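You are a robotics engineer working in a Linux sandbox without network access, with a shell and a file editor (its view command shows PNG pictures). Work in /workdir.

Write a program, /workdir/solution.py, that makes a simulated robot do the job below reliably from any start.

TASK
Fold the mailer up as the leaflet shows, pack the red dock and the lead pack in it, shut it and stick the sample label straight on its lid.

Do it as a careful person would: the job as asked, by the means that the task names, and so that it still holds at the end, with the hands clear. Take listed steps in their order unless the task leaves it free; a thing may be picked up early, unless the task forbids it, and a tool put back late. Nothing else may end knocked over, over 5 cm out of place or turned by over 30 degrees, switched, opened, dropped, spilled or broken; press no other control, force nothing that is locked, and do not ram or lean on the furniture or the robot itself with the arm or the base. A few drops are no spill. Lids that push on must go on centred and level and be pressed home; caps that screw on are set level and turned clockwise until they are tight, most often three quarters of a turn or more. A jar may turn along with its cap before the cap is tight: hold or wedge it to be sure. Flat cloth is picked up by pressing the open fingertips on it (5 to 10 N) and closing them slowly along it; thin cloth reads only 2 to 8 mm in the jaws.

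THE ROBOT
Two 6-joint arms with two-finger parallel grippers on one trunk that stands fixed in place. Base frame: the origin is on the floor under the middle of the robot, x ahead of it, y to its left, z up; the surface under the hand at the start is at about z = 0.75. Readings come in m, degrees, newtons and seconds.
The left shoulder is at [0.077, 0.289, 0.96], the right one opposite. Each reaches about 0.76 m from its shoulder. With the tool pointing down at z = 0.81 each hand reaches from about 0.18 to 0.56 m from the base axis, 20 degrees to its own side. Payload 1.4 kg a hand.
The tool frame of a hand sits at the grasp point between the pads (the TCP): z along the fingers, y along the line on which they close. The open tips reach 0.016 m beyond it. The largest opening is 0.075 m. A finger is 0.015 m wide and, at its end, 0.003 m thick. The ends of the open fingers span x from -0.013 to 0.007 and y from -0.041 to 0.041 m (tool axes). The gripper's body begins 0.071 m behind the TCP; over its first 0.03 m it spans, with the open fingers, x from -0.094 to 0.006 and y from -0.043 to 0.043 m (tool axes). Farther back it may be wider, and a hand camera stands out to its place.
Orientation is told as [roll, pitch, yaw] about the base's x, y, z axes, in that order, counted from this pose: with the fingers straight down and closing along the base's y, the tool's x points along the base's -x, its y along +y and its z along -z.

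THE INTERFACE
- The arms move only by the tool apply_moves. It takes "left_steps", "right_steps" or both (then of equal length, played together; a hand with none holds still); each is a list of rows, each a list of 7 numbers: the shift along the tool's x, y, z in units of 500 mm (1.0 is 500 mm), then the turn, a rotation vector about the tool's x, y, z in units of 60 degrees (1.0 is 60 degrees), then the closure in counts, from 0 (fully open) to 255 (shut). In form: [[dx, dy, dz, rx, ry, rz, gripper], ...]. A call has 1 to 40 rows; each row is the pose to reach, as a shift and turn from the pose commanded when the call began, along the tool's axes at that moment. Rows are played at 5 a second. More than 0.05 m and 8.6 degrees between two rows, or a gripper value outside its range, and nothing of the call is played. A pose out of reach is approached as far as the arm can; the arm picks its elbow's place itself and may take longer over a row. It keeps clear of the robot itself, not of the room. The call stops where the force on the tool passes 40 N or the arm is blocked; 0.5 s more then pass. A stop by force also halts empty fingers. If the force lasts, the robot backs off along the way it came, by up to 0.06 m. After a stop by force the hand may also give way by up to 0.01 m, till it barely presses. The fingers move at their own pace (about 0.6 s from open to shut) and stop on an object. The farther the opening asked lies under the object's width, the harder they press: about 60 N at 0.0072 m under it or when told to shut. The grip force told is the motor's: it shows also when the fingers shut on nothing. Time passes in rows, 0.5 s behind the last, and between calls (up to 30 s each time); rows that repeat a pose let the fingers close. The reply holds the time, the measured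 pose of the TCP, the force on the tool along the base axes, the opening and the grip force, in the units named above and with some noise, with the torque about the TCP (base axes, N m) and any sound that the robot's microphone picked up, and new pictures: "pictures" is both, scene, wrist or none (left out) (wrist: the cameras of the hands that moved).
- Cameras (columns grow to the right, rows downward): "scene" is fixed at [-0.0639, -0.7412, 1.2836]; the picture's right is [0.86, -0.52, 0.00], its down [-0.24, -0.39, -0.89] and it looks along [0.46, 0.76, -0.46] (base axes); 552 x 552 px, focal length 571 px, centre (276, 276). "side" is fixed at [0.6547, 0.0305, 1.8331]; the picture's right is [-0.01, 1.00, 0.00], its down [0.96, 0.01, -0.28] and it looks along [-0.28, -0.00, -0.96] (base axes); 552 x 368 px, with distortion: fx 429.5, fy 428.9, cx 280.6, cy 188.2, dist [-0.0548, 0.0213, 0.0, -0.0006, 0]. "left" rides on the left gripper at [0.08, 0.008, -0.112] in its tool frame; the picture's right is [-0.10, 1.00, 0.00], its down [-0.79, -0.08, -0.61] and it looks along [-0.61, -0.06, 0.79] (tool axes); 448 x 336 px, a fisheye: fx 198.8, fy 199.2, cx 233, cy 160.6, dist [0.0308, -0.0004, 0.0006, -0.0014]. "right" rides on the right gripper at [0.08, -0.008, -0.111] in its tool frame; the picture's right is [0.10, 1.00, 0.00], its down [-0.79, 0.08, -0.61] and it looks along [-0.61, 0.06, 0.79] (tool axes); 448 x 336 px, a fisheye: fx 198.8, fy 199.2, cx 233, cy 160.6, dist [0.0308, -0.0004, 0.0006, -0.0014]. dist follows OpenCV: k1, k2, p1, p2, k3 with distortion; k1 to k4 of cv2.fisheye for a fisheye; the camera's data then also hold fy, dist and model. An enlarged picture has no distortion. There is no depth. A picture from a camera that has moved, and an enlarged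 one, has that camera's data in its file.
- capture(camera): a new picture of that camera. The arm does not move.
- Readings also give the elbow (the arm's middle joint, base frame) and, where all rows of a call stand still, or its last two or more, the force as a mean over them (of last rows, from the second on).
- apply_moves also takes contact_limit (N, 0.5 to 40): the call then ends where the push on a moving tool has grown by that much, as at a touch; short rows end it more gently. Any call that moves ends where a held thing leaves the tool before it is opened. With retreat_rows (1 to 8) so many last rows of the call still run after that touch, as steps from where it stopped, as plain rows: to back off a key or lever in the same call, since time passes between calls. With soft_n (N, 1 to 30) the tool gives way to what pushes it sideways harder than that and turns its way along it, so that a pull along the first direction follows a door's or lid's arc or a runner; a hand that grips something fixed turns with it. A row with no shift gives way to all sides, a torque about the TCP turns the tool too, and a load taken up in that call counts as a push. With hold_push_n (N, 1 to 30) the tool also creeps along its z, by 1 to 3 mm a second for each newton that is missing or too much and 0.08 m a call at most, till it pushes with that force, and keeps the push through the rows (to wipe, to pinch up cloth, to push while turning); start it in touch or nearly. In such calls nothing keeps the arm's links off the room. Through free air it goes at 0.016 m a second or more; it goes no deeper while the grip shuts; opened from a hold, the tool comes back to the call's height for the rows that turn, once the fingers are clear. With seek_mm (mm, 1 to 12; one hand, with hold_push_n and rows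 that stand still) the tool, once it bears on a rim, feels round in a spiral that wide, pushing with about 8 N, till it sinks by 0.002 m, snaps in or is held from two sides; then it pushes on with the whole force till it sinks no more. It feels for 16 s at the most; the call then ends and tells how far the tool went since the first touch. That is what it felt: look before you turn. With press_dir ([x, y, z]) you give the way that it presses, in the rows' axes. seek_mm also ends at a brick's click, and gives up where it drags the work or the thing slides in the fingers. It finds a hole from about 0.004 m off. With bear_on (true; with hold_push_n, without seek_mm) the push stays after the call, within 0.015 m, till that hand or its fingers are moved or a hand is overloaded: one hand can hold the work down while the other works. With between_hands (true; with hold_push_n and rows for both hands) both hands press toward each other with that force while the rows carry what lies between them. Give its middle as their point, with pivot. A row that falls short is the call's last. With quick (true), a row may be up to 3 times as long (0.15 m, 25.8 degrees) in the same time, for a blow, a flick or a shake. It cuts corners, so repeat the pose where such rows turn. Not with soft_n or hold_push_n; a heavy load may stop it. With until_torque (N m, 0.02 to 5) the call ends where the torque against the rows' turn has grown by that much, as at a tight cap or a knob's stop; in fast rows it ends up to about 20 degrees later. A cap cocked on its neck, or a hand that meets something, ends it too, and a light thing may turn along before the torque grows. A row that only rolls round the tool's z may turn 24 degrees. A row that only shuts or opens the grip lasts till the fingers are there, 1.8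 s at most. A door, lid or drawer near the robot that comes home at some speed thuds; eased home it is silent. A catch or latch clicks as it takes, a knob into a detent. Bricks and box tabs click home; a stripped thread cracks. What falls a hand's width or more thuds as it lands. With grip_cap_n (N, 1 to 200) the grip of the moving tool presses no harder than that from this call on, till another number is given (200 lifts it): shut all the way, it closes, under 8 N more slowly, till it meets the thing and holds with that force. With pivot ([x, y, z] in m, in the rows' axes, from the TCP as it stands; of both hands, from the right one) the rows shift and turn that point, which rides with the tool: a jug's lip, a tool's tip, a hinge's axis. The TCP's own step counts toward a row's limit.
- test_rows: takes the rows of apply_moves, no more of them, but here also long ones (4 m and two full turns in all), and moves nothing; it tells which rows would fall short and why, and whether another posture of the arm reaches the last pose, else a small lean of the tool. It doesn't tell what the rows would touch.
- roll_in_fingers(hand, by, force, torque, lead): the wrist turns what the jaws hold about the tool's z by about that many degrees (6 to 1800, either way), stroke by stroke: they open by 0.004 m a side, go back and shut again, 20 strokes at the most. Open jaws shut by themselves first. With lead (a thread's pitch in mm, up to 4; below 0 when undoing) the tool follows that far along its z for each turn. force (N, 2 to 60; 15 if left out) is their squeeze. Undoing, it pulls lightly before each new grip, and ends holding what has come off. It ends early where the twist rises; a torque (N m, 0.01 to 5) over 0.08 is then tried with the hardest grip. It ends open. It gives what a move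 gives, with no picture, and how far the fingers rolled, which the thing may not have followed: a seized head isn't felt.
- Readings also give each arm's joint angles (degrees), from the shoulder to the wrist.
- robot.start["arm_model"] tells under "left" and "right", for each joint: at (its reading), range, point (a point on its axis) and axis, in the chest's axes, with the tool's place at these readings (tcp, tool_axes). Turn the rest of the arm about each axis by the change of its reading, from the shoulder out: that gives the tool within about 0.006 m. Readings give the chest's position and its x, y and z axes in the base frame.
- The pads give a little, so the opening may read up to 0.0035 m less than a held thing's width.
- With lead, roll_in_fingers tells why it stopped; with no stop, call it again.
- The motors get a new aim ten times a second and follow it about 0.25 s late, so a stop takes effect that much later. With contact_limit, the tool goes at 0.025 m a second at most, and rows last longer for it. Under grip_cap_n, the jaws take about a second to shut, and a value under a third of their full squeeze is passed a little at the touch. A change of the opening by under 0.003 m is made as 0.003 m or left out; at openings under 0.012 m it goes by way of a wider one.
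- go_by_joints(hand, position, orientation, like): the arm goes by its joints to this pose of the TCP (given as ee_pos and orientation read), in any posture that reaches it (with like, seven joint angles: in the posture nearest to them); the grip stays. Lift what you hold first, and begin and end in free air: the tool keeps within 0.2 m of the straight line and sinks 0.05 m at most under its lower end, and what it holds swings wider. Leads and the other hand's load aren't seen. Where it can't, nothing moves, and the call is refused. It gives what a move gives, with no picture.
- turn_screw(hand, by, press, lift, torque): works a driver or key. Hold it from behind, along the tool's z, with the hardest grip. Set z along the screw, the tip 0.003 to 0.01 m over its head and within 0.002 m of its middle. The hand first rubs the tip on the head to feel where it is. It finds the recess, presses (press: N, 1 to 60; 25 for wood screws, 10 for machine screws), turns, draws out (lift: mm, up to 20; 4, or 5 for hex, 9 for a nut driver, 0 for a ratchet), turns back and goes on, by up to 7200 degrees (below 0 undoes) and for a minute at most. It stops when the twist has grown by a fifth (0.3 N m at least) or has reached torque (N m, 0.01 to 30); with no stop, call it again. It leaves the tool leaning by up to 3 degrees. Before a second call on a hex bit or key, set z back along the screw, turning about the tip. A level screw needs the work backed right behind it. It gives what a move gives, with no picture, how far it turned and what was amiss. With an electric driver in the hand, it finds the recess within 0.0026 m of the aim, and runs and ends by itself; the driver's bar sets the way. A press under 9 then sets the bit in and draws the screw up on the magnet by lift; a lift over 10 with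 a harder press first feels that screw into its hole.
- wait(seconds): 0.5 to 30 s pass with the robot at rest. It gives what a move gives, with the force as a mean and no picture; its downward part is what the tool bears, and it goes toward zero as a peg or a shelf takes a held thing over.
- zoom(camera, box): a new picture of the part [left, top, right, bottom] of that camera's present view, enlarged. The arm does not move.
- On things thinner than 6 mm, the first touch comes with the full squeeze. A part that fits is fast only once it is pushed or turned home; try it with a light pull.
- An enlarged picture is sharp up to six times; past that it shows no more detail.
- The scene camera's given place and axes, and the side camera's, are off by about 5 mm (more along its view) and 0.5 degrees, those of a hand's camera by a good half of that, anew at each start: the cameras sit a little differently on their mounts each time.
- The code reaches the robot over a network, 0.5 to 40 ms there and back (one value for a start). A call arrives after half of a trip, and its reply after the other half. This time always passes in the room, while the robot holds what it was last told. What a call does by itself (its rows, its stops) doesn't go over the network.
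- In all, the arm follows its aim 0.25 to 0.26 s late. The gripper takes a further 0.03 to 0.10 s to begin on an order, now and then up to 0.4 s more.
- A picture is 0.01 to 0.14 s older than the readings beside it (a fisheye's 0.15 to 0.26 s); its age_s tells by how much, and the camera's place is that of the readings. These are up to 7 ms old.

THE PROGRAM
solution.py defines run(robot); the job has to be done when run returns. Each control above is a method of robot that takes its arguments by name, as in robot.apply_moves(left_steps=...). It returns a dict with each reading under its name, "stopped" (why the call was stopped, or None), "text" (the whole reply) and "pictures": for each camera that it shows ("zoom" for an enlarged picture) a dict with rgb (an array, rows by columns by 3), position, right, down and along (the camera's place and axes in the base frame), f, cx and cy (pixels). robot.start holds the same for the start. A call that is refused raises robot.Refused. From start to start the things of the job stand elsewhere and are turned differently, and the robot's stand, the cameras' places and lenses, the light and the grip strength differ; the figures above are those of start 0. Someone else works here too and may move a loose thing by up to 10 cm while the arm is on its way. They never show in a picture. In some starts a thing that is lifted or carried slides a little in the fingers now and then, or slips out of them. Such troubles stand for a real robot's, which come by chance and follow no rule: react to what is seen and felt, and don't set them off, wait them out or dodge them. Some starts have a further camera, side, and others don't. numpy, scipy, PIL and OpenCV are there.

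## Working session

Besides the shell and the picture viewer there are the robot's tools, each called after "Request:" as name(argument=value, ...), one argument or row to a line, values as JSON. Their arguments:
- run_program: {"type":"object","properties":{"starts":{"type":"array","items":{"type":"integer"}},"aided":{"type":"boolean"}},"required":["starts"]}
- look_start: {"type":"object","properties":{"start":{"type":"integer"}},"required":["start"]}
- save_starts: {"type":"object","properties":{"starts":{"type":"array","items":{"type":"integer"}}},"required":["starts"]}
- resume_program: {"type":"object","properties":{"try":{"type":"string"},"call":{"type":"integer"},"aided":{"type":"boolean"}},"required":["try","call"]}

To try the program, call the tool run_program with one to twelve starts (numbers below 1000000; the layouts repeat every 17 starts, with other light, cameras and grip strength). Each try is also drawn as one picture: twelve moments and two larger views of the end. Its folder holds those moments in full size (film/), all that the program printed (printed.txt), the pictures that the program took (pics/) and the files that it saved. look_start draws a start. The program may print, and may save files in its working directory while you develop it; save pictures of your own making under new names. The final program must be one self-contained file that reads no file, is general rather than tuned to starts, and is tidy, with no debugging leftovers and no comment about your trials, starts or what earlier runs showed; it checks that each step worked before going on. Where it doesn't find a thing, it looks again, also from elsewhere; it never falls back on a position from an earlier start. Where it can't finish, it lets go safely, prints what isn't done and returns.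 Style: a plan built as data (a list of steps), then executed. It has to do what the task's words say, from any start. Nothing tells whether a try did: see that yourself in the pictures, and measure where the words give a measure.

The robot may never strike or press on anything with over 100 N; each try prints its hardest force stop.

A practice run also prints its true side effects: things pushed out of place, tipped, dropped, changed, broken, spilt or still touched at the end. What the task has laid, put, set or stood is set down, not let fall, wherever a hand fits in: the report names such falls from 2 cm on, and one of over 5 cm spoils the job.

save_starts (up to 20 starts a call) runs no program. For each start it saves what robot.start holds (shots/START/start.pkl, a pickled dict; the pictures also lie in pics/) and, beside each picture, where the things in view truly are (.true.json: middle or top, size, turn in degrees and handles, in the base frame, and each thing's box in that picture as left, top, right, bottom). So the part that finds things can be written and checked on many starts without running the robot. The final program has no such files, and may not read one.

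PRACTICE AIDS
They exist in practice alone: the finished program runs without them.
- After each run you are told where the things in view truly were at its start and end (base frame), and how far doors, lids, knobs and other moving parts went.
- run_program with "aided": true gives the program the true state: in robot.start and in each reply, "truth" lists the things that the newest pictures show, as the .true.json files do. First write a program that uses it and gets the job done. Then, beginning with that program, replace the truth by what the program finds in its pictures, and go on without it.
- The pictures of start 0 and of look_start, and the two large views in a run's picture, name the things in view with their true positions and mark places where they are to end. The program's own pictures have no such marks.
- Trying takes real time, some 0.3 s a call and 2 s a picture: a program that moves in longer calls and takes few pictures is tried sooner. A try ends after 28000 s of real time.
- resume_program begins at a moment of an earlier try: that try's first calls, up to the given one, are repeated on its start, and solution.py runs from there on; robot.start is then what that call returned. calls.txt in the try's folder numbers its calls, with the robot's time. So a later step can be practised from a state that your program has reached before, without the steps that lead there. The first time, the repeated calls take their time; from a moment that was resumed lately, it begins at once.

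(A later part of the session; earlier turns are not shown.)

```bash
cd /workdir && cat src/i_fold.py
```

```text
# ---------------------------------------------------------------- folding
HOLD_N, SCOOP_GAP = 20.0, 0.05
ANY_WAY = np.diag([25.0, 25.0, 55.0])


def panel_pose(room, panel, folds=None):
    return panel_poses(np.eye(4), {**room.folds, **(folds or {})})[panel]


def sprung(folds, kept=0.5):
    """The folds once the hand has let go."""
    return {name: np.sign(a) * np.clip(abs(a) - 22, 0, kept * abs(a)) for name, a in folds.items()}


def at_ease(arm, frame, point, lean=0.45):
    """Axes, in that frame, of a hand that points down and away from its shoulder."""
    outward = unit((apply(frame, point) - CHAIN[arm.hand][0][0]) * [1, 1, 0]) @ frame[:3, :3]
    return pointing(lean * outward - EZ, -outward)


def bearing(stroke, arm, point, axes, force, freedom, slide=()):
    """One hand's shut fingertips press down on a point during the other one's stroke."""
    states, tips = [k['folds'] for k in stroke.keys], dict(point=point, axes=axes)
    parts = ([key(back=0.07, **tips), key(back=0.008, step=0.014, **dict(tips, point=point + 0.1 * point[2] * EZ))],
             [key(push=-1.5 * EZ, step=0.002, **tips), key(push=-force * EZ, **tips)],
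             [key(push=-force * EZ, folds=folds, **tips) for folds in states[stroke.works:stroke.leaves][::-2][:3]],
             [key(push=-1.5 * EZ, folds=states[-1], **tips), key(back=0.07, step=0.015, folds=states[-1], **dict(tips, point=point + 0.3 * point[2] * EZ))])
    return Stroke(arm, stroke.frame, parts, (freedom, ()), ('bench', *(name for name in NAMES if point[2] > 0.03 and arm.hand in name)), slide)


def holding(rig, centre=(0, 0), play=(12, 20), force=HOLD_N):
    """The other hand presses the flat card on the bench during a stroke; centre's y counts toward that hand."""
    def hold(stroke):
        arm = rig.other(stroke.arm)
        point = mm(centre[0], arm.s * centre[1], 1.6)
        return bearing(stroke, arm, point, at_ease(arm, rig.room.M, point), force, ANY_WAY, [mm(play[0], 0, 0), mm(0, play[1], 0)])
    return hold


def perform(rig, strokes, holds, dwell=0, finish=None):
    """One hand holds the mailer down while the other plays the best of the strokes."""
    stroke, hold = plan_pair(rig.room, strokes, holds)
    arm, tight = stroke.arm, max(stroke.tight, hold.tight)
    if make_room(rig, strokes, tight, hold.keys[0]['point']):
        return
    if tight > 0.9:
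        why(stroke, rig.room, Sweep(hold.bodies())), why(hold, rig.room, Sweep(stroke.bodies()))  # DEV
        raise NoRoom('there is no room for both hands')
    rig.room.worked, rig.room.carried = stroke.keys[-1]['folds'], 0
    rig.room.tried[stroke.kind] += stroke.kind is not None
    rig.clear_way(arm, hold.bodies())
    hold.come(rig)
    hold.meet(rig)
    try:
        stroke.begin(rig)
        if not stroke.work(rig):
            raise Trouble('the %s hand lost its way' % arm.hand)
        if dwell:
            rig.wait(dwell)
        if finish:
            finish(stroke, hold)
        stroke.leave(rig)
        rig.flush()
    except Trouble:
        if hold.arm.at_work and gap(hold.arm.pose, hold.poses()[hold.works - 1])[0] < 0.03:
            hold.play(rig, hold.works - 1, hold.works)
            rig.flush()
        draw_back(rig, arm)
        raise
    rig.room.folds.update(rig.room.worked)
    hold.leave(rig)


def draw_back(rig, arm):
    rig.move(arm, arm.goal, None if arm.load else min(arm.width + 0.016, OPEN))
    rig.rise(arm, 0.065)
    arm.at_work = False
    rig.flush()


def play_alone(rig, stroke, dwell=0):
    log('   plan', stroke.arm.hand, round(stroke.tight, 2), stroke.x.round(1))  # DEV
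    rig.clear_way(rig.other(stroke.arm), stroke.bodies())
    stroke.begin(rig)
    worked = {name: a for name, a in stroke.keys[-1]['folds'].items() if name != 'floor'}
    rig.room.worked = {**rig.room.worked, **worked}
    stroke.work(rig)
    if dwell:
        rig.wait(dwell)
    stroke.leave(rig)
    rig.room.folds.update(worked)


def perform_alone(rig, strokes, dwell=0):
    stroke = best_of(strokes, rig.room)
    if not make_room(rig, strokes, stroke.tight):
        play_alone(rig, stroke, dwell)
        rig.room.carried = 0


def scooping(arm, room, panel, edge, inward, moments, slide=(), side_lean=15):
    """One pad meets a panel's edge and carries it up, with the other finger over the card.

    A moment gives the folds, how far the edge has climbed the pad, and the push along the card and across it.
    Beyond the bench the pad sinks, so the hand leans more to keep the other finger up."""
    along, foot, strokes = np.cross(EZ, inward), edge * [1, 1, 0], []
    start = apply(panel_pose(room, panel), foot)
    gained, low = np.clip(start[2], 0, 0.01), start[2] < 0.012
    sinks = low and room.free_bench(apply(room.M, [start]))[0] < 0.002
    start, down = start - gained * EZ, -(2.0 * low + 1.5 * sinks) * EZ
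    for s in (1, -1):
        axes = pointing(np.tan(np.radians(15 if sinks else 3.3)) * inward - EZ, s * along)
        pad, before, work = dict(axes=axes, opening=SCOOP_GAP, finger=-np.sign(axes[:, 1] @ inward), half=PAD), start - 0.008 * inward, []
        for folds, climb, push, lift in moments:
            T = panel_pose(room, panel, folds)
            point, share = apply(T, foot) - max(climb / 1000, gained) * EZ, np.clip(2 * T[:3, 2] @ inward - 0.8, 0, 1)
            work.append(key(point, push=T[:3, :3] @ (push * inward + lift * EZ), folds=folds, share=share, ways=T[:3, 2],
                            step=np.interp(point[2], [0.016, 0.04], [0.002, 0.008]), **pad))
        after = dict(pad, point=apply(panel_pose(room, panel, sprung(folds)), foot) - 0.012 * inward, share=share, folds=sprung(folds))
        parts = ([key(before, back=0.045, **pad), key(before + 0.008 * EZ, step=0.012, **pad)],
                 [key(before, push=down, step=0.002, feel=[EZ] * bool(low and not sinks), **pad)]
                 + [key(start, push=min(push, moments[0][2]) * inward + down, step=0.003, **pad) for push in (3.5, 3.5, 4.5, 5.5)]
                 + [key(start, push=moments[0][2] * inward + down, feel=[EX, EY], **pad)],
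                 work, [key(back=-0.004, **after), key(back=0.03, step=0.014, **after)])
        strokes.append(Stroke(arm, room.M, parts, ([side_lean * inward], [20 * inward, 12 * along, 8 * EZ]), ('bench', panel), slide, 0.04))
        strokes[-1].price[0], strokes[-1].kind = (0.03 + 0.3 * (gained < 0.003)) * (side_lean / 15) ** 2, (panel, *edge, s * (panel != 'front'))
    return strokes


def arc(creases, rest, peak, lift):
    """The moments of a scoop about creases that bend together. A flat panel is only kinked: friction alone carries its edge."""
    if rest < 2.8:
        return [(dict.fromkeys(creases, a), 0, max(3.0 + 0.085 * lift * a, 6), lift * a / 20) for a in (6, 13, 20, 27)]
    angles = [a for a in (14, 25, 40, 56, 72, 90) if rest + 4 < a < peak - 6] + [peak]
    return [(dict.fromkeys(creases, a), np.interp(a, [45, 90], [0, 10]), np.interp(a, [25, 60], [1.2 + lift, 0]),
             lift * min(1, (a - rest) / 26)) for a in angles]


def kinked_wings(rig):
    """The arms on whose side the wing has a kink, else both."""
    return [arm for arm in rig.arms.values() if rig.room.folds['wing ' + arm.hand] > 2.8] or list(rig.arms.values())


def wing_strokes(arm, room, peak=70):
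    wing = 'wing ' + arm.hand
    return scooping(arm, room, wing, mm(174, arm.s * 128.1, 0), -arm.s * EY, arc([wing], room.folds[wing], peak, 1.7), [mm(3, 0, 0)])


def scoop_wing(rig, arms):
    perform(rig, [stroke for arm in arms for stroke in wing_strokes(arm, rig.room)], holding(rig, (155, 15)))


def raise_front(rig, peak=90):
    """A flat edge needs an upright pad. Where that is out of reach, a wing is lifted first, as a handle to move the blank by."""
    room = rig.room
    moments = arc(['front'], room.folds['front'], peak, 2.8)
    side_lean = 15 if room.folds['front'] > 2.8 else 4 if 3 <= room.tried['raise the front wall'] < 7 else 7
    strokes = [stroke for arm in rig.arms.values()
               for stroke in scooping(arm, room, 'front', mm(-LID_X, arm.s * 36, 0), EX, moments, [mm(0, 8, 0)], side_lean)]
    try:
        perform(rig, strokes, holding(rig, (12, 0)))
    except NoRoom:
        scoop_wing(rig, kinked_wings(rig))


def lift_wing(rig):
    """Lifts the wing on the side that has more room for raising the back wall."""
    room, choices = rig.room, []
    if room.wing_arm:
        return scoop_wing(rig, [rig.arms[room.wing_arm]])
    for arm in kinked_wings(rig):
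        later = copy.copy(room)
        later.folds = {**room.folds, 'wing ' + arm.hand: 36}
        strokes = back_strokes(arm, later)
        M, lowest, staying = best_place(later, strokes, best_of(strokes, later).tight, [wing_strokes(arm, later)])
        better = lowest + 2 + 3 * room.carried < staying and room.carried < 2
        choices.append((lowest + 2 if better else staying, better, M, arm))
    _, better, M, arm = min(choices, key=lambda choice: choice[0])
    if better:
        carry(rig, M)
    else:
        room.wing_arm = arm.hand
        scoop_wing(rig, [arm])


def kink_side(rig, side):
    room, s, creases = rig.room, SIDE[side], ['top ' + side, 'inner ' + side]
    moments = [(dict(zip(creases, folds)), 0, push, lift) for folds, push, lift in [((6, 6), 5.6, 0.6), ((13, 13), 5.6, 1.1), ((15, 24), 6.2, 1.4), ((14, 40), 5.5, 1.2)]]
    strokes = [stroke for x in (-24, 24) for stroke in
               scooping(rig.arms[side], room, creases[1], mm(x, s * 211.6, 0), -s * EY, moments, [mm(3, 0, 0)])]
    perform(rig, strokes, holding(rig, (0, 15), (5, 20)))


def pinching(arm, room, panel, point, inward, moments, turn, ending=None, first=None, opening=0.024):
    """The pads take a panel by its faces, from its edge, and lead it through the moments (folds, push, way).

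    They meet it as if it had the first folds, and lead it on through the folds of the ending before they let go."""
    if ending is None:
        rest = sprung(moments[-1][0], 0.58)
        ending = [{name: (a + rest[name]) / 2 for name, a in moments[-1][0].items()}, rest]
    strokes, after, fingers = [], {panel: room.folds[panel], **ending[-1]}, rot(EZ, turn) @ inward
    for s in (1, -1):
        def at(state, **more):
            return key(point, pointing(fingers, s * np.cross(EZ, fingers)), half=NO_PUSH, toward=inward, moved=panel_pose(room, panel, state), **more)
        parts = ([at(first, opening=opening, back=back) for back in (0.06, 0.0)],
                 [at(first, folds=first, feel=feel) for feel in ((), (), (), np.eye(3))],
                 [at(folds, folds=folds, push=push * way, ways=way) for folds, push, way in moments],
                 [at(folds, folds=folds) for folds in ending] + [at(after, folds=after, opening=0.024, back=back, step=0.01) for back in (0.0, 0.0, 0.06)])
        strokes.append(Stroke(arm, room.M, parts, ([12 * EZ], ()), (panel,), (), 0.06))
    return strokes


def back_strokes(arm, room, peak=151, lid=-97):
    angles = [a for a in (8, 25, 50, 75, 98, 120, 138) if room.folds['back'] + 4 < a < peak - 6] + [peak]
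    moments = [({'back': a, 'lid': min(room.folds['lid'], np.interp(a, [20, peak], [0, lid]))}, np.interp(a, [0, 45], [0, 4.5]), rot(-EY, a) @ EZ)
               for a in angles]
    return pinching(arm, room, 'wing ' + arm.hand, mm(170, arm.s * 102, 0.8), -arm.s * EY, moments, 25 * arm.s)


def raise_back(rig):
    """A lifted wing is the handle that leads the lid, and with it the back wall."""
    arm = max(rig.arms.values(), key=lambda arm: rig.room.folds['wing ' + arm.hand])
    perform(rig, back_strokes(arm, rig.room), holding(rig, (-28, 20), (4, 20)), dwell=16)


def on_face(room, panel, spot, folds):
    """The part of a key that puts the fingers against a panel's outer face."""
    T = panel_pose(room, panel, folds)
    return dict(point=apply(T, spot), toward=T[:3, 2], against=PANEL_SLABS[list(PANELS).index(panel)] @ inv(T))


def pressing(arm, room, panel, spot, peak, force, axes, slide=(), reach=0.07, freedom=1.0, lead=15, beside=()):
    """The shut fingers, turned like axes(angle), push a standing panel at spot(angle) round its crease, to the peak angle and back."""
    rest = room.folds[panel]
    after = {panel: max(rest, 0.58 * peak)}

    def at(angle, **more):
        return key(axes=axes(angle), share=np.clip((angle - rest) / (peak - rest), 0, 1), **on_face(room, panel, spot(angle), {panel: angle}), **more)
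    work = []
    for angle in np.linspace(rest, peak, int((peak - rest) / 22) + 2)[1:]:
        way = panel_pose(room, panel, {panel: angle})[:3, 2]
        work.append(at(angle, folds={panel: angle}, push=force * np.interp(angle - rest, [0, 20, 100], [0, 0.5, 1]) * way, ways=way))
    clear = after[panel] - 22
    parts = ([at(rest - lead, back=0.07), at(rest - lead, back=0.035, step=0.014), at(rest - lead, step=0.01)], [], work,
             [at(a, folds={panel: max(a, after[panel])}, step=0.01) for a in np.linspace(peak, clear, 4)[1:]]
             + [at(clear, folds=after, back=0.06, step=0.014)])
    return Stroke(arm, room.M, parts, (freedom * ANY_WAY, 0.5 * ANY_WAY), (panel, *beside), slide, reach)


def overfold_front(rig, peak=147):
    room = rig.room
    strokes = [pressing(arm, room, 'front', lambda angle: mm(np.interp(angle, [28, 42], [-111, -101]), arm.s * 38, 0), peak, 3.6,
                        lambda _: at_ease(arm, room.M, mm(-60, 0, 0), 0.6), [mm(0, 8, 0)]) for arm in rig.arms.values()]
    perform(rig, strokes, holding(rig, (32, 0), (4, 28), 14), dwell=15)


def fold_ear(rig, end, side, peak=152):
    """The ear is pushed low down and with the very tips, which leaves its wall standing."""
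    room, s, arm, ear = rig.room, SIDE[side], rig.arms[side], end + ' ear ' + side
    strokes = []

    def spot(angle):
        raised = 31 * np.sin(np.radians(angle)) * np.cos(np.radians(room.folds['back']))
        return mm(max(74 - raised, 65) if end == 'back' else -66, s * np.interp(angle, [-20, 20], [118, 112]), 0)
    for swing in (-1, 0, 1):
        def axes(angle):
            fingers, toward = unit([0.2, -s * np.interp(angle, [20, 110], [0.9 if end == 'back' else 0.4, 0.3]), -1]), panel_pose(room, ear, {ear: angle})[:3, 2]
            fingers += max(0, np.interp(angle, [0, 60], [0.1, 0.42]) - fingers @ toward) * toward
            return pointing(fingers, rot(EZ, swing * np.interp(angle, [30, 140], [20, 70])) @ -EX)
        strokes.append(pressing(arm, room, ear, spot, peak, 0.45, axes, reach=0.025, freedom=0.5, lead=11))
    perform(rig, strokes, holding(rig, (0, 30), (5, 15), 14), dwell=8)


def righting(arm, room, end):
    """Pressing an ear down on the floor stands its wall upright."""
    ear, spot, strokes = end + ' ear ' + arm.hand, mm(112 if end == 'back' else -112, arm.s * 95, 0.8), []
    for camera in (EY, -EY):
        def at(angle, **more):
            axes = pointing(at_ease(arm, room.M, spot * [0.3, 0.8, 0], 0.25)[:, 2], camera)
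            return key(apply(panel_pose(room, ear, {end: angle}), spot), axes, half=NO_PUSH, folds={end: angle}, **more)
< truncated lines 281-302 >
...MES, reach=0.07))
    try:
        play_alone(rig, best_of(strokes, room))
    finally:
        del room.folds['floor']


def from_above(room, panel, spot, camera, lean, folds=None):
    """The part of a key that puts a standing panel between the pads, leaning in its plane."""
    T = panel_pose(room, panel, folds)
    along = unit(np.cross(EZ, T[:3, 2]))
    along *= np.sign(along @ camera)
    return dict(point=apply(T, spot), axes=pointing(along * (along @ lean) - unit(EZ - T[2, 2] * T[:3, 2]), along), half=NO_PUSH, folds=folds)


def handles(rig):
    """The raised panels that a hand can move the mailer by."""
    return [(arm, panel, spot) for arm in rig.arms.values()
            for panel, spot, least in (('front', mm(-96, arm.s * 28, 0.8), 35), ('wing ' + arm.hand, mm(170, arm.s * 104, 0.8), 26))
            if not arm.load and rig.room.folds[panel] > least and rig.room.folds['lid' if panel == 'front' else 'back'] < 15]


def freeing(room):
    """The first move of a mailer whose edge may lie under the tray: straight away from it, or the tray would swing along."""
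    rim = placed_edges(all_poses(room.M, room.folds), slice(None))[0]
    if 'tray' not in room.things or (apart := slab_distances(room.things['tray'][None], rim)[0]).min() > 0.006:
        return []
    return [shift(0.018 * unit((rim[apart.argmin()] - room.places['tray'][:3, 3]) * [1, 1, 0]) @ room.M[:3, :3])]


def carry(rig, M):
    """Slides the mailer to another place, or as far toward it as a hand reaches."""
    room = rig.room
    room.carried, room.righted, first = room.carried + 1, Counter(), freeing(room)
    for share in (1, 0.6, 0.3):
        moves, strokes = [*first, *blend(first[0] if first else np.eye(4), inv(room.M) @ M, [share / 2, share])], []
        for arm, panel, spot in handles(rig):
            crease = PANELS[panel][2]
            for camera in (crease, -crease):
                pads = from_above(room, panel, spot, camera, at_ease(arm, room.M, spot, 0.3)[:, 2])
                there = dict(pads, moved=moves[-1], folds={'floor': moves[-1]})
                parts = ([key(opening=0.024, back=back, **pads) for back in (0.06, 0.0)], [key(**pads)] * 4,
                         [key(ways=[EX, EY], **dict(pads, moved=D, folds={'floor': D})) for D in moves],
                         [key(**there)] + [key(opening=0.024, back=back, step=0.01, **there) for back in (0.0, 0.0, 0.06)])
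                strokes.append(Stroke(arm, room.M, parts, ([15 * panel_pose(room, panel)[:3, 2]], ()), (panel,), reach=0.04))
        if (stroke := best_of(strokes, room)).tight < 0.85:
            break
    play_alone(rig, stroke)
    room.M = room.M @ moves[-1]


def from_shoulders(M):
    """How far the mailer lies from the farther shoulder."""
    return np.max([norm((M[..., :3, 3] - CHAIN[hand][0][0])[..., :2]) for hand in SIDE], 0)


def unease(room, places, held=NO_PUSH):
    """How badly the mailer lies at each place (x, y, yaw): near things, also on its way there, off the bench or out of reach. Its flaps may overhang if they must."""
    rim, feet = placed_edges(all_poses(np.eye(4), room.folds), slice(None, None, 2))[0], [mm(-FLOOR_X, 0, 0), mm(0, FLOOR_Y, 0), mm(0, -FLOOR_Y, 0)]
    fixtures, here, M = np.array([BODY['trunk'], *room.things.values()]), np.r_[room.M[:2, 3], yaw_of(room.M)], flat_pose(*places.T)

    def from_things(places):
        return slab_distances(fixtures, apply(flat_pose(*places.T), rim[None])).min((0, 2))
    near_here = 0.022 - from_things(here[None])[0]
    apart = np.min([from_things(places)] + [from_things(here + t * (places - here)) + max(near_here - 0.025 * t, 0) for t in (0.15, 0.3, 0.5, 0.75)], 0)
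    off_bench, in_doubt = ((0.018 - (room.free_bench(apply(M, rim[None]), or_air) + 0.3 * rim[:, 2]).min(1)) / 0.005 for or_air in (False, True))
    lacking = [(0.022 - apart) / 0.008, (0.01 - apart) / 0.002, np.maximum(np.minimum(off_bench, 3), in_doubt),
               (0.025 - room.free_bench(apply(M, [feet])).min(1)) / 0.005, (np.maximum(from_shoulders(M), from_shoulders(M @ shift(held))) - 0.6) / 0.02]
    return (np.maximum(lacking, 0) ** 2).sum(0)


def shove_blank(rig):
    """A pad pushes a blank that lies out of one hand's reach toward that hand, by the end of a flap. Then it has to be found anew."""
    room, arm, strokes = rig.room, nearest_arm(rig, rig.room.M), []
    inward = -arm.s * EY
    moves = shift(np.arange(0.03, 0.15, 0.005)[:, None] * (inward + 0.15 * EX))
    move = moves[(unease(room, np.c_[(room.M @ moves)[:, :2, 3], yaw_of(room.M @ moves)]) + 200 * from_shoulders(room.M @ moves)).argmin()]
    for camera in (EX, -EX):
        axes = pointing(0.06 * inward - EZ, camera)

        def at(outside, height, **more):
            return key(mm(18, arm.s * (211.6 + outside), height), axes, SCOOP_GAP, finger=-np.sign(axes[:, 1] @ inward), half=PAD, **more)
        parts = ([at(8, 45), at(8, 8, step=0.012)], [at(8, 0, push=-2 * EZ, step=0.002, feel=[EZ])],
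                 [at(0, 0, push=2.5 * (inward - EZ), moved=D, step=0.004) for D in (np.eye(4), move)], [at(8, 0, moved=move), at(8, 45, moved=move)])
        strokes.append(Stroke(arm, room.M, parts, ([8 * inward, 15 * EZ], ()), ('bench',)))
    play_alone(rig, best_of(strokes, room))
    log('   shoved', move[:2, 3], tstr(rig.reply))  # DEV
    room.M = None


def best_place(room, strokes, tight, also=(), leeway=1.0, held=NO_PUSH):
    """Where the mailer lies free and one of the strokes has room, and also one of each further list, near where both hands work at ease.

    Gives that place, its cost, and the cost of staying so tight."""
    middle, scale = [*room.middle, 0], leeway * np.array([0.04, 0.05, 8])
    here = (np.r_[room.M[:2, 3], yaw_of(room.M)] - middle) / scale

    def place(X):
        return flat_pose(*(middle + scale * X[..., :3]).T)

    def cramped(stroke, X, choices):
        landings = [room.free_bench(apply(place(X), k['point'])) for k in stroke.keys if len(k['feel']) == 1]
        off_bench = sum(np.maximum((0.012 - landing) / 0.005, 0) ** 2 for landing in landings)
        return 20 * stroke.tightness(choices, room, moves=place(X) @ inv(room.M)).max(0) ** 2 + off_bench

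    def lying(X):
        further = sum(np.min([cramped(stroke, X, np.tile(stroke.x, (len(X), 1))) for stroke in group], 0) for group in also)
        return unease(room, middle + scale * X, held) + 20 * np.log1p((X ** 2).sum(1) / 20) + further

    def improved(stroke, x):
        """Searches the place alone, the stroke's free turns alone, and then both."""
        for free, spread in ((np.arange(len(x)) < 3, 1.5), (np.arange(len(x)) >= 3, 0.9), (1, 0.4)):
            def cost(changes):
                X = x + free * changes
                return lying(X[:, :3]) + cramped(stroke, X, X[:, 3:]) + 10 * X[:, 3:] ** 2 @ stroke.price
            lowest, change = search(cost, len(x), count=18, rounds=3, spread=spread)
            x = x + free * change
        return lowest, stroke, x
    first = search(lying, 3, here / 2, count=20, rounds=4, spread=1.5)[1]
    found = [(0, stroke, np.r_[first, stroke.x / 2]) for stroke in strokes]
    for enough in (5, 8, 14, np.inf):
        found = sorted((improved(stroke, x) for _, stroke, x in found), key=lambda result: result[0])[:2]
        lowest, _, x = found[0]
        if lowest < enough:
            break
    log('   place', round(lowest, 1), round(lying(here[None])[0], 1), round(tight, 2), place(x)[:2, 3], round(yaw_of(place(x))))  # DEV
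    return place(x), lowest, lying(here[None])[0] + 20 * tight ** 2


def make_room(rig, strokes, tight, held=NO_PUSH):
    """Moves the mailer to where the strokes are less tight. False if it lies well enough, or as well as it can."""
    if tight < (0.9 if rig.room.placed else 0.6) or rig.room.carried >= 2 + 2 * (tight > 0.9) or not handles(rig):
        return False
    M, lowest, staying = best_place(rig.room, strokes, tight if tight > 0.9 else min(stroke.tight for stroke in strokes), held=held)
    if better := lowest < staying - 1.5 and max(np.divide(gap(M, rig.room.M), (0.012, 4))) > 1:
        carry(rig, M)
    return better


def side_folds(side, outer, rolled):
    top = max(12, rolled - 125)
    return {'outer ' + side: outer, 'top ' + side: top, 'inner ' + side: rolled - top}


# Lifting a side: the outer wall's angle, both upper creases', the hand's lean outward, the opening (mm), and the push inward and upward.
LIFTING = [(4, 60, 32, 0, 0.9, 1.6), (26, 56, 32, 0, 0.6, 1.2), (50, 54, 34, 30, 0.4, 0.8), (72, 54, 38, 64, 0.3, 0.2), (86, 60, 40, 64, 0.6, -0.8)]
# Rolling it in: both upper creases, the outer fingertip's height, the hand's lean outward and toward the robot, the opening, and the push.
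ROLLING = [(73, 50, 32, 23, 58, 1.5, -1.6), (91, 49, 20, 24, 52, 1.8, -2), (112, 43, 10, 27, 46, 1.8, -2.2),
           (137, 30, 5, 31, 36, 1.6, -2.4), (157, 17, 0, 35, 26, 1.2, -2.4), (180, 16, 0, 36, 2, 1.2, -2)]
PALM = mm(5, 0, -76)


def rolling(arm, room, side):
    """One finger gets under the kinked side flap and lifts it. The other one then keeps the outer wall up while the jaws roll the flap in.

    They squeeze the inner wall against the ears, where the slot is, and the palm presses the tab home."""
    s, inner = SIDE[side], 'inner ' + side
    outer, rolled, inward = room.folds['outer ' + side], room.folds['top ' + side] + room.folds[inner], -s * EY
    home = dict.fromkeys(side_folds(side, 90, 180), 90.0)

    def axes(outward, backward):
        return rot(-s * EX, outward) @ rot(-EY, backward) @ DOWN

    def lifting(a, b, outward, opening, push, lift):
        folds, r = side_folds(side, a, max(b, rolled + 22)), np.interp(rolled, [35, 60], [44, 32])
        return key(axes=axes(outward, 23), opening=opening / 1000, finger=-s, half=PAD, folds=folds, push=push * inward + lift * EZ,
                   ways=[inward, EZ], share=1 - a / 90, **on_face(room, inner, mm(0, s * (INNER_Y + r), 0), folds))

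    def backing(a, b, height, outward, backward, opening, push, lift):
        folds, x = side_folds(side, a, b), np.interp(backward, [23, 38], [0, 18])
        return key(axes=axes(outward, backward), opening=opening / 1000, finger=s, half=PAD, folds=folds, push=push * inward + lift * EZ,
                   ways=[inward, EZ][int(a > 86):], **on_face(room, 'outer ' + side, mm(x, s * (TOP_Y - 64 + height), 0), folds))

    def astride(y, z, opening, out=0.0, down=0.0, **more):
        push = np.r_[-out * inward - down * EZ, np.cross(axes(0, 38) @ PALM, -down * EZ)]
        return key(mm(18, s * y, z), axes(0, 38), opening, push, home, -s, NO_PUSH, **more)
    if outer > 30 and rolled > 60:
        behind = dict(backing(outer - 8, rolled, 48, 44, 23, 58, 0, 0), folds={})
        parts = [[dict(behind, back=0.06)], [dict(behind, back=0.01)],
                 [dict(backing(a, rolled, 50, 44, 23, 58, push, 0), ways=inward[None])
                  for a, push in ((56, 0.7), (70, 1.5), (82, 2), (88, 2.2), (88, 2.2)) if a > min(outer, 90) - 8]]
    else:
        edge = apply(panel_pose(room, inner), mm(0, s * 213, 0))
        low = dict(axes=axes(30, 23), point=edge - min(edge[2], max(0.019, edge[2] / 2)) * EZ, share=1)
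        before, down = dict(low, point=low['point'] - 0.012 * inward), (-1.5 if edge[2] < 0.018 else 0.0) * EZ
        parts = [[key(back=0.06, **before), key(back=0.012, step=0.012, **before)],
                 [key(push=down, step=0.005, **before), key(push=down + inward, **dict(low, point=low['point'] + 0.018 * inward))],
                 [lifting(*row) for row in LIFTING if row[0] > outer]]
    firm = np.interp(max(room.folds['front'], room.folds['back']), [79, 87], [0.3, 1])      # only upright walls stop the outer wall
    parts[2] += [backing(90, *row, firm * push, lift) for *row, push, lift in ROLLING]
    parts[2] += [astride(77, z, 0.002, out, down, step=0.002, squeeze=8) for z, out, down in [(15, 0, 0), (10, 0, 6), (9, 0, 16), (9, 0, 26)]]
    parts.append([astride(*row, step=0.012) for row in [(72, 14, 0.013), (66, 22, 0.026), (66, 90, 0.026)]])
    return Stroke(arm, room.M, parts, ((), [15 * EY, 3 * EX, 10 * EZ]), ('bench', 'front ear ' + side, 'back ear ' + side, *home), (), 0.11)


def gripping_front(rig, force=14):
    """The other hand takes the front wall from above and bears down on it during a stroke."""
    def hold(stroke):
        room, arm, holds, states = rig.room, rig.other(stroke.arm), [], [k['folds'] for k in stroke.keys]
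        for camera in (EY, -EY):
            def at(folds=None, **more):
                return key(**from_above(room, 'front', mm(-94, arm.s * 36, 0.8), camera, -0.5 * arm.s * EY, folds), **more)
            parts = ([at(opening=0.024, back=back) for back in (0.04, 0.0)], [at()] * 4 + [at(push=-force * EZ)],
                     [at(folds, push=-force * EZ) for folds in states[stroke.works:stroke.leaves][::-4]],
                     [at(states[-1])] + [at(states[-1], opening=0.024, back=back, step=0.01) for back in (0.0, 0.0, 0.04)])
            holds.append(Stroke(arm, room.M, parts, ([12 * panel_pose(room, 'front')[:3, 2]], ()), ('front',), [mm(0, 6, 0)], 0.04))
        return best_of(holds, room, Sweep(stroke.bodies()))
    return hold


def roll_side(rig, side):
    """The palm presses again and again till the tab clicks. While no side holds them, the other hand stands the back and the front wall up for it."""
    room, clicks = rig.room, rig.clicks
    if side in rolled_in(room.folds) and room.tried['roll in the %s wall' % side] > 1:
        return room.clicked.add(side)

    def press_again(stroke):
        stroke.play(rig, stroke.leaves - 4, stroke.leaves)
        rig.wait(2)
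        log('    again any', ang(rig, *room.worked), ang(rig, *WATCH))  # DEV

    def press_home(stroke, hold):
        room.folds.update(room.worked)
        for end in 2 * sorted(('back', 'front'), key=room.folds.get):
            if rig.clicks == clicks and room.clicked:
                press_again(stroke)
            elif rig.clicks == clicks:
                prop = best_of(righting(hold.arm, room, end), room, Sweep(stroke.bodies()[:, stroke.leaves - 4:stroke.leaves]))
                stroke.play(rig, stroke.leaves - 2, stroke.leaves - 1)
                hold.leave(rig)
                prop.begin(rig)
                stroke.play(rig, stroke.leaves - 3, stroke.leaves - 2)
                prop.work(rig)
                press_again(stroke)
                prop.leave(rig)
    try:
        perform(rig, [rolling(rig.arms[side], room, side)], gripping_front(rig) if room.clicked else holding(rig, (-5, 38), (12, 10), 16), 1, press_home)
    finally:
        rig.squeeze = FULL_SQUEEZE
        if rig.clicks > clicks:
            room.clicked.add(side)
            room.folds.update({'front ear ' + side: 90.0, 'back ear ' + side: 90.0, 'front': 89.0, 'back': 89.0})
        elif 'outer ' + side in room.worked:
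            room.folds.update(zip(room.worked, (50, 30, 72)))
            room.righted.clear()
```

```bash
cd /workdir && sed -n 278,305p src/i_fold.py; cat src/p_plan.py src/j_lid.py
```

```text
        def at(angle, **more):
            axes = pointing(at_ease(arm, room.M, spot * [0.3, 0.8, 0], 0.25)[:, 2], camera)
            return key(apply(panel_pose(room, ear, {end: angle}), spot), axes, half=NO_PUSH, folds={end: angle}, **more)
        parts = ([at(room.folds[end], back=0.045), at(room.folds[end], back=0.01)], [], [at(92, push=-4.5 * EZ, step=0.003)],
                 [at(85), at(85, back=0.045)])
        strokes.append(Stroke(arm, room.M, parts, ([12 * EX, 8 * EY, 20 * EZ], ()), (ear,)))
    return strokes


def right_wall(rig, end):
    rig.room.righted[end] += 1
    perform_alone(rig, [stroke for arm in rig.arms.values() for stroke in righting(arm, rig.room, end)], dwell=8)


def tip_back(rig):
    """The fingers lie across the front wall's top edge and bring it down."""
    room, strokes = rig.room, []
    tilts = blend(room.folds['floor'], np.eye(4), [0, 0.3, 0.6, 0.9])
    for arm in rig.arms.values():
        for camera in (EX, -EX):
            def at(D, height, **more):
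                edge = apply(panel_pose(room, 'front', {'floor': D}), mm(-LID_X, 45 * arm.s, 0))
                return key(edge + height * EZ, pointing([0.6, -0.55 * arm.s, -0.55], camera), back=-0.022, half=NO_PUSH, folds={'floor': D}, **more)
            parts = [at(tilts[0], 0.06), at(tilts[0], 0.035)], [], [at(D, 0.01) for D in tilts], [at(np.eye(4), 0.07)]
            strokes.append(Stroke(arm, room.M, parts, (np.diag([7, 7, 12]), ()), NAMES, reach=0.07))
    try:
        play_alone(rig, best_of(strokes, room))
    finally:


# ---------------------------------------------------------------- the plan
# A step is tried till what its check has seen shows it done. Within a stage, a step that has come undone is done again.
Step = namedtuple('Step', 'stage name act arguments done tries check', defaults=[look])


def within_reach(room):
    return from_shoulders(room.M) < 0.65 + 0.015 * room.tried['push the blank within reach']


def bent(*names, by):
    return lambda room: max(room.folds[name] for name in names) > by


def ears_begun(room, end):
    return max(room.folds[end + ' ear ' + side] for side in SIDE) > 25


def front_stands(room):
    return room.folds['front'] > (68 if room.folds['back'] > 20 else 78) or ears_begun(room, 'front')


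def back_stands(room):
    return room.folds['back'] > 66 or ears_begun(room, 'back')


def folded_in(end, side):
    """An ear that stands out over its flap holds it down, unless the walls can still give way."""
    def done(room):
        least = 83 if room.clicked and room.tried['fold in the %s %s ear' % (side, end)] < 5 else 76
        return room.folds['%s ear %s' % (end, side)] > (least if room.folds['outer ' + side] < 20 else 60)
    return done


def kinked(side):
    return lambda room: room.folds['top ' + side] + room.folds['inner ' + side] > 14


def upright(end):
    """Less is asked of a wall after each time that it was straightened."""
    return lambda room: room.folds[end] > 85 - 8 * room.righted[end] ** 2 or room.clicked


def locked(side):
    return lambda room: side in room.clicked


def placed(purpose):
    return lambda room: purpose.__name__ in room.placed or room.carried >= 3


def packed(name):
    return lambda room: name in room.packed


PLAN = [
    Step('setup', 'find the blank', calibrate, (), lambda room: room.M is not None, 5, survey),
    Step('setup', 'push the blank within reach', shove_blank, (), within_reach, 2, survey),
    Step('walls', 'raise the front wall', raise_front, (), bent('front', by=35), 14),
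    Step('walls', 'set the front wall upright', overfold_front, (), front_stands, 6),
    Step('walls', 'lift a wing', lift_wing, (), bent('wing left', 'wing right', 'back', by=31), 14),
    Step('walls', 'raise the back wall', raise_back, (), back_stands, 7),
    *[Step('walls', 'fold in the %s %s ear' % (side, end), fold_ear, (end, side), folded_in(end, side), 9) for end in ('back', 'front') for side in SIDE],
    *[step for side in ('right', 'left') for step in (
        Step('walls', 'kink the %s flap' % side, kink_side, (side,), kinked(side), 10),
        *[Step('walls', 'straighten the %s wall' % end, right_wall, (end,), upright(end), 20) for end in ('front', 'back')],
        Step('walls', 'roll in the %s wall' % side, roll_side, (side,), locked(side), 7))],
    Step('flaps', 'bend the tuck', bend_tuck, (), bent('tuck', by=50), 4),
    *[step for side in SIDE for step in (
        Step('flaps', 'bend the %s wing' % side, bend_wing, (side,), bent('wing ' + side, by=30), 4),
        Step('flaps', 'crease the %s wing' % side, crease_wing, (side,), bent('wing ' + side, by=84), 4))],
    Step('placing', 'place the mailer for packing', place_mailer, (to_pack,), placed(to_pack), 3),
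    *[Step('packing', 'pack the ' + name, pack, (name,), packed(name), 6, look_inside) for name in LOADS],
    *[Step('packing', 'crease the %s wing anew' % side, crease_wing, (side,), bent('wing ' + side, by=84), 3) for side in SIDE],
    Step('placing anew', 'place the mailer for the label', place_mailer, (to_finish,), placed(to_finish), 3),
    Step('lid', 'stand the lid up', stand_lid, (), bent('lid', by=-8), 3),
    Step('lid', 'shut the lid', shut_lid, (), bent('lid', by=84), 3, look_at_lid),
    Step('label', 'stick the label on', stick_label, (), lambda room: room.label is not None, 4, look_at_label),
    Step('label', 'press the label down', press_label, (), lambda room: room.pressed and room.folds['lid'] > 86, 3, look_at_label),
]


def let_go(rig):
    """Draws both hands back from whatever they work on."""
    for arm in rig.arms.values():
        if arm.at_work:
            with contextlib.suppress(Trouble):
                draw_back(rig, arm)


def attempt(rig, step):
    """One try at a step, and its check. Moving the mailer to make room for it does not count as a try."""
    room, carried = rig.room, rig.room.carried
    if room.tried[step.name] >= step.tries:
        raise Trouble('no try to %s worked' % step.name)
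    STEP[0] = step.name; log('##', step.name)  # DEV
    try:
        step.act(rig, *step.arguments)
    except Trouble as trouble:
        print('While trying to %s: %s.' % (step.name, trouble))
        log('TROUBLE', trouble)  # DEV
        let_go(rig)
    room.tried[step.name] += room.carried <= carried
    step.check(rig)
    if room.carried > carried and len(room.clicked) < 2:
        survey(rig)


def execute(rig, plan):
    """Works through the plan stage by stage, and tells what is left undone."""
    for stage in dict.fromkeys(step.stage for step in plan):
        rig.room.carried = 0
        while step := next((step for step in plan if step.stage == stage and not step.done(rig.room)), None):
            try:
                attempt(rig, step)
            except Trouble as trouble:
                log('GIVEN UP', trouble)  # DEV
                return print('Stopped: %s. Not done: %s.' % (trouble, ', '.join(later.name for later in plan[plan.index(step):])))


def clear_hands(rig):
    """Puts down what a hand still holds, and takes both hands away."""
    let_go(rig)
    for arm in rig.arms.values():
        with contextlib.suppress(Trouble):
            if carrier(rig, 'label') is arm:
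                return_label(rig, arm)
            elif arm.load:
                set_down(rig, putting_aside(arm, rig.room).choose(rig.room))
    for arm in rig.arms.values():
        with contextlib.suppress(Trouble):
            rig.travel(arm, home_pose(arm))
            rig.flush()


def run(robot):
    rig = Rig(robot)
    try:
        execute(rig, PLAN)
    finally:
        clear_hands(rig)


# ---------------------------------------------------------------- the lid
def bend_tuck(rig, peak=112):
    """The tuck is left well short of square: its spring against the front wall is what keeps the lid shut."""
    room = rig.room
    moments = [({'tuck': a, 'lid': min(room.folds['lid'], -0.52 * a)}, np.interp(a, [0, 25, 140], [0, 1.2, 2.4]), -EZ)
               for a in np.linspace(room.folds['tuck'], peak, 7)[1:]]
    ending = [{'tuck': 96, 'lid': -52}, {'tuck': 82, 'lid': -34}, {'tuck': 68, 'lid': -17}, {'tuck': 66, 'lid': -34}]
    perform_alone(rig, [stroke for arm in rig.arms.values() for stroke in
                        pinching(arm, room, 'tuck', mm(247, arm.s * 46, 0.8), -arm.s * EY, moments, -15 * arm.s, ending)], dwell=8)


def bend_wing(rig, side, peak=86):
    room, s, wing = rig.room, SIDE[side], 'wing ' + side
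    first = max(room.folds[wing], 18)
    moments = [({wing: a}, 0, panel_pose(room, 'lid')[:3, 2]) for a in np.linspace(first, peak, 4)[1:]]
    strokes = pinching(rig.arms[side], room, wing, mm(170, s * 106, 0.8), -s * EY, moments, -15 * s, None, {wing: first}, 0.056)
    perform(rig, strokes, holding(rig, (0, 20), (10, 15), 16), dwell=3)


def crease_wing(rig, side, peak=165):
    """One fingertip pushes the wing over while the other finger passes behind the lid and backs it."""
    room, s, arm, wing, strokes = rig.room, SIDE[side], rig.arms[side], 'wing ' + side, []
    rest, lid = room.folds[wing], panel_pose(room, 'lid')
    corner = apply(lid, mm(170, s * (WING_Y + 1), 0))
    for camera in (EX, -EX):
        axes = lid[:3, :3] @ rot(s * EX, 20) @ pointing(rot(EZ, -15 * s) @ (-s * EY), camera)
        finger = np.sign(axes[:, 1] @ lid[:3, 2])

        def at(angle, r, slack, push=0.0, fold=None, **more):
            face = on_face(room, wing, mm(170, s * (WING_Y + r), 0), {wing: angle})
            span = finger * axes[:, 1] @ (face['point'] - corner)
            return key(axes=axes, opening=span + slack / 1000, push=-s * push * EY, folds={wing: fold or angle}, finger=finger, half=PAD, **face, **more)
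        work = [at(a, r, slack, push, ways=EY) for a, r, slack, push in
                [(58, 42, 24, 1), (78, 41, 20, 1.8), (98, 40, 14, 2.4), (118, 38, 4, 2.6), (142, 37, 0, 2), (peak, 36, 0, 0.5)] if a > rest + 5]
        parts = ([at(min(rest - 12, 68), 42, 30, fold=rest, back=back) for back in (0.06, 0.015)], [], work,
                 [at(125, 37, 4), at(75, 38, 16, fold=92), at(72, 38, 16, fold=92, back=0.04, step=0.014)])
        strokes.append(Stroke(arm, room.M, parts, ([12 * axes[:, 1]], ()), (wing, 'lid'), reach=0.07))
    perform(rig, strokes, steadying(rig) if room.packed else holding(rig, (15, 10), (8, 15)), dwell=4)


def across_lid(camera, lean):
    """Axes of a hand that closes from front to back, and which of its fingers is the rear one."""
    axes = pointing(rot(-EY, lean) @ -EZ, camera)
    return axes, np.sign(axes[0, 1])


def steadying(rig):
    """The other hand's fingers lie across the side wall on its side during a stroke."""
    def hold(stroke):
        arm = rig.other(stroke.arm)
        return best_of([bearing(stroke, arm, mm(-30, arm.s * 70, 64), pointing([0.3, -0.85 * arm.s, -0.5], camera), 13, np.diag([7, 12, 12]))
                        for camera in (EX, -EX)], rig.room)
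    return hold


def standing(arm, room, peak=36):
    """The hand comes under the lid from the side and pushes it over."""
    return pressing(arm, room, 'lid', lambda _: mm(190, arm.s * 40, 0), peak, 2.0,
                    lambda angle: pointing([0.15, -0.85 * arm.s, np.interp(angle, [-60, 10], [-0.4, -0.8])], -EX), freedom=0.3, beside=['wing ' + arm.hand])


def stand_lid(rig):
    perform(rig, [standing(arm, rig.room) for arm in rig.arms.values()], steadying(rig), dwell=4)


SHUT_LID = dict.fromkeys(('lid', 'tuck', 'wing left', 'wing right'), 90.0)
# Shutting the lid: its angle, how far the hand leans toward the robot, and how far it lags behind the lid's arc (mm).
SHUTTING = [(12, 0, 0), (24, 4, 1), (38, 17, 4), (50, 29, 8), (57, 35, 11), (62, 37, 12)]


def shutting(arm, room, camera):
    """The open jaws ride on the lid's front corner: one fingertip keeps the tuck in against the wings, the other finger brings the lid down.

    Lagging keeps the corner deep between the fingers. A lid that lies too low for the tuck to pass the wall is first led back up;
    one whose tuck is in already is only pressed home."""
    lid, tuck = room.folds['lid'], room.folds['tuck']
    angles, leans, lags = np.array(SHUTTING).T

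    def lagging(a, t):
        moved = shift(mm(np.interp(a, angles, lags) - np.interp(min(lid, 38), angles, lags), 0, 0))
        return dict(moved=moved, folds={'lid': a, 'tuck': t, 'floor': moved})

    def astride(a, t, opening=None, **more):
        folds, (axes, rear) = {'lid': a, 'tuck': t}, across_lid(camera, np.interp(a, angles, leans))
        face, across = on_face(room, 'tuck', mm(TUCK_X + 38, arm.s * 20, 0), folds), rear * axes[:, 1]
        T = panel_pose(room, 'lid', folds)
        to_corner = apply(T, mm(TUCK_X, 0, 0)) - face['point']
        span = to_corner @ across if a < 0 else to_corner @ T[:3, 2] / (across @ T[:3, 2])
        return key(axes=axes, opening=opening or min(span, OPEN), finger=-rear, half=PAD, **face, **more)

    def on_lid(a, lean, opening, push, **more):
        axes, rear = across_lid(camera, lean)
        point = apply(panel_pose(room, 'lid', {'lid': a}), mm(186, arm.s * 20, 0))
        return key(point, axes, opening, -push * EZ, finger=rear, half=NO_PUSH, **lagging(a, np.interp(a, [65, 90], [108, 90])), **more)
    first = min(lid, 38)
    work = [astride(first, 108, 0.052, **lagging(first, 108))]
    work += [astride(a, 114, ways=[EX, EZ], **lagging(a, 114)) for a in (first, *angles[angles > first + 4])]
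    work += [on_lid(67, 12, 0.04, 1.5, step=0.003), on_lid(75, 10, OPEN, 2, step=0.004), on_lid(83, 12, OPEN, 2)]
    work += [on_lid(90, 14, OPEN, push, step=0.004) for push in (5, 12)]
    if lid > 72:
        parts = [on_lid(75, 10, OPEN, 0, back=back) for back in (0.06, 0.025)], [], work[-3:]
    else:
        parts = [astride(lid, tuck - 12, 0.06, back=back) for back in (0.04, 0.008)], [astride(lid, tuck + 4, 0.06)], work
    leaving = [on_lid(90, 14, OPEN, 0), dict(on_lid(90, 14, OPEN, 0, back=0.12, step=0.016), folds={'lid': 45, 'tuck': 88})]
    stroke = Stroke(arm, room.M, (*parts, leaving), ([-12 * arm.s * EX], ()), ('lid', 'tuck', 'front'), [mm(0, 8, 0)], 0.06, 0.33)
    stroke.x[0] = 1.6
    return stroke


def shut_lid(rig):
    perform_alone(rig, [shutting(arm, rig.room, camera) for arm in rig.arms.values() for camera in (EY, -EY)], dwell=12)
```

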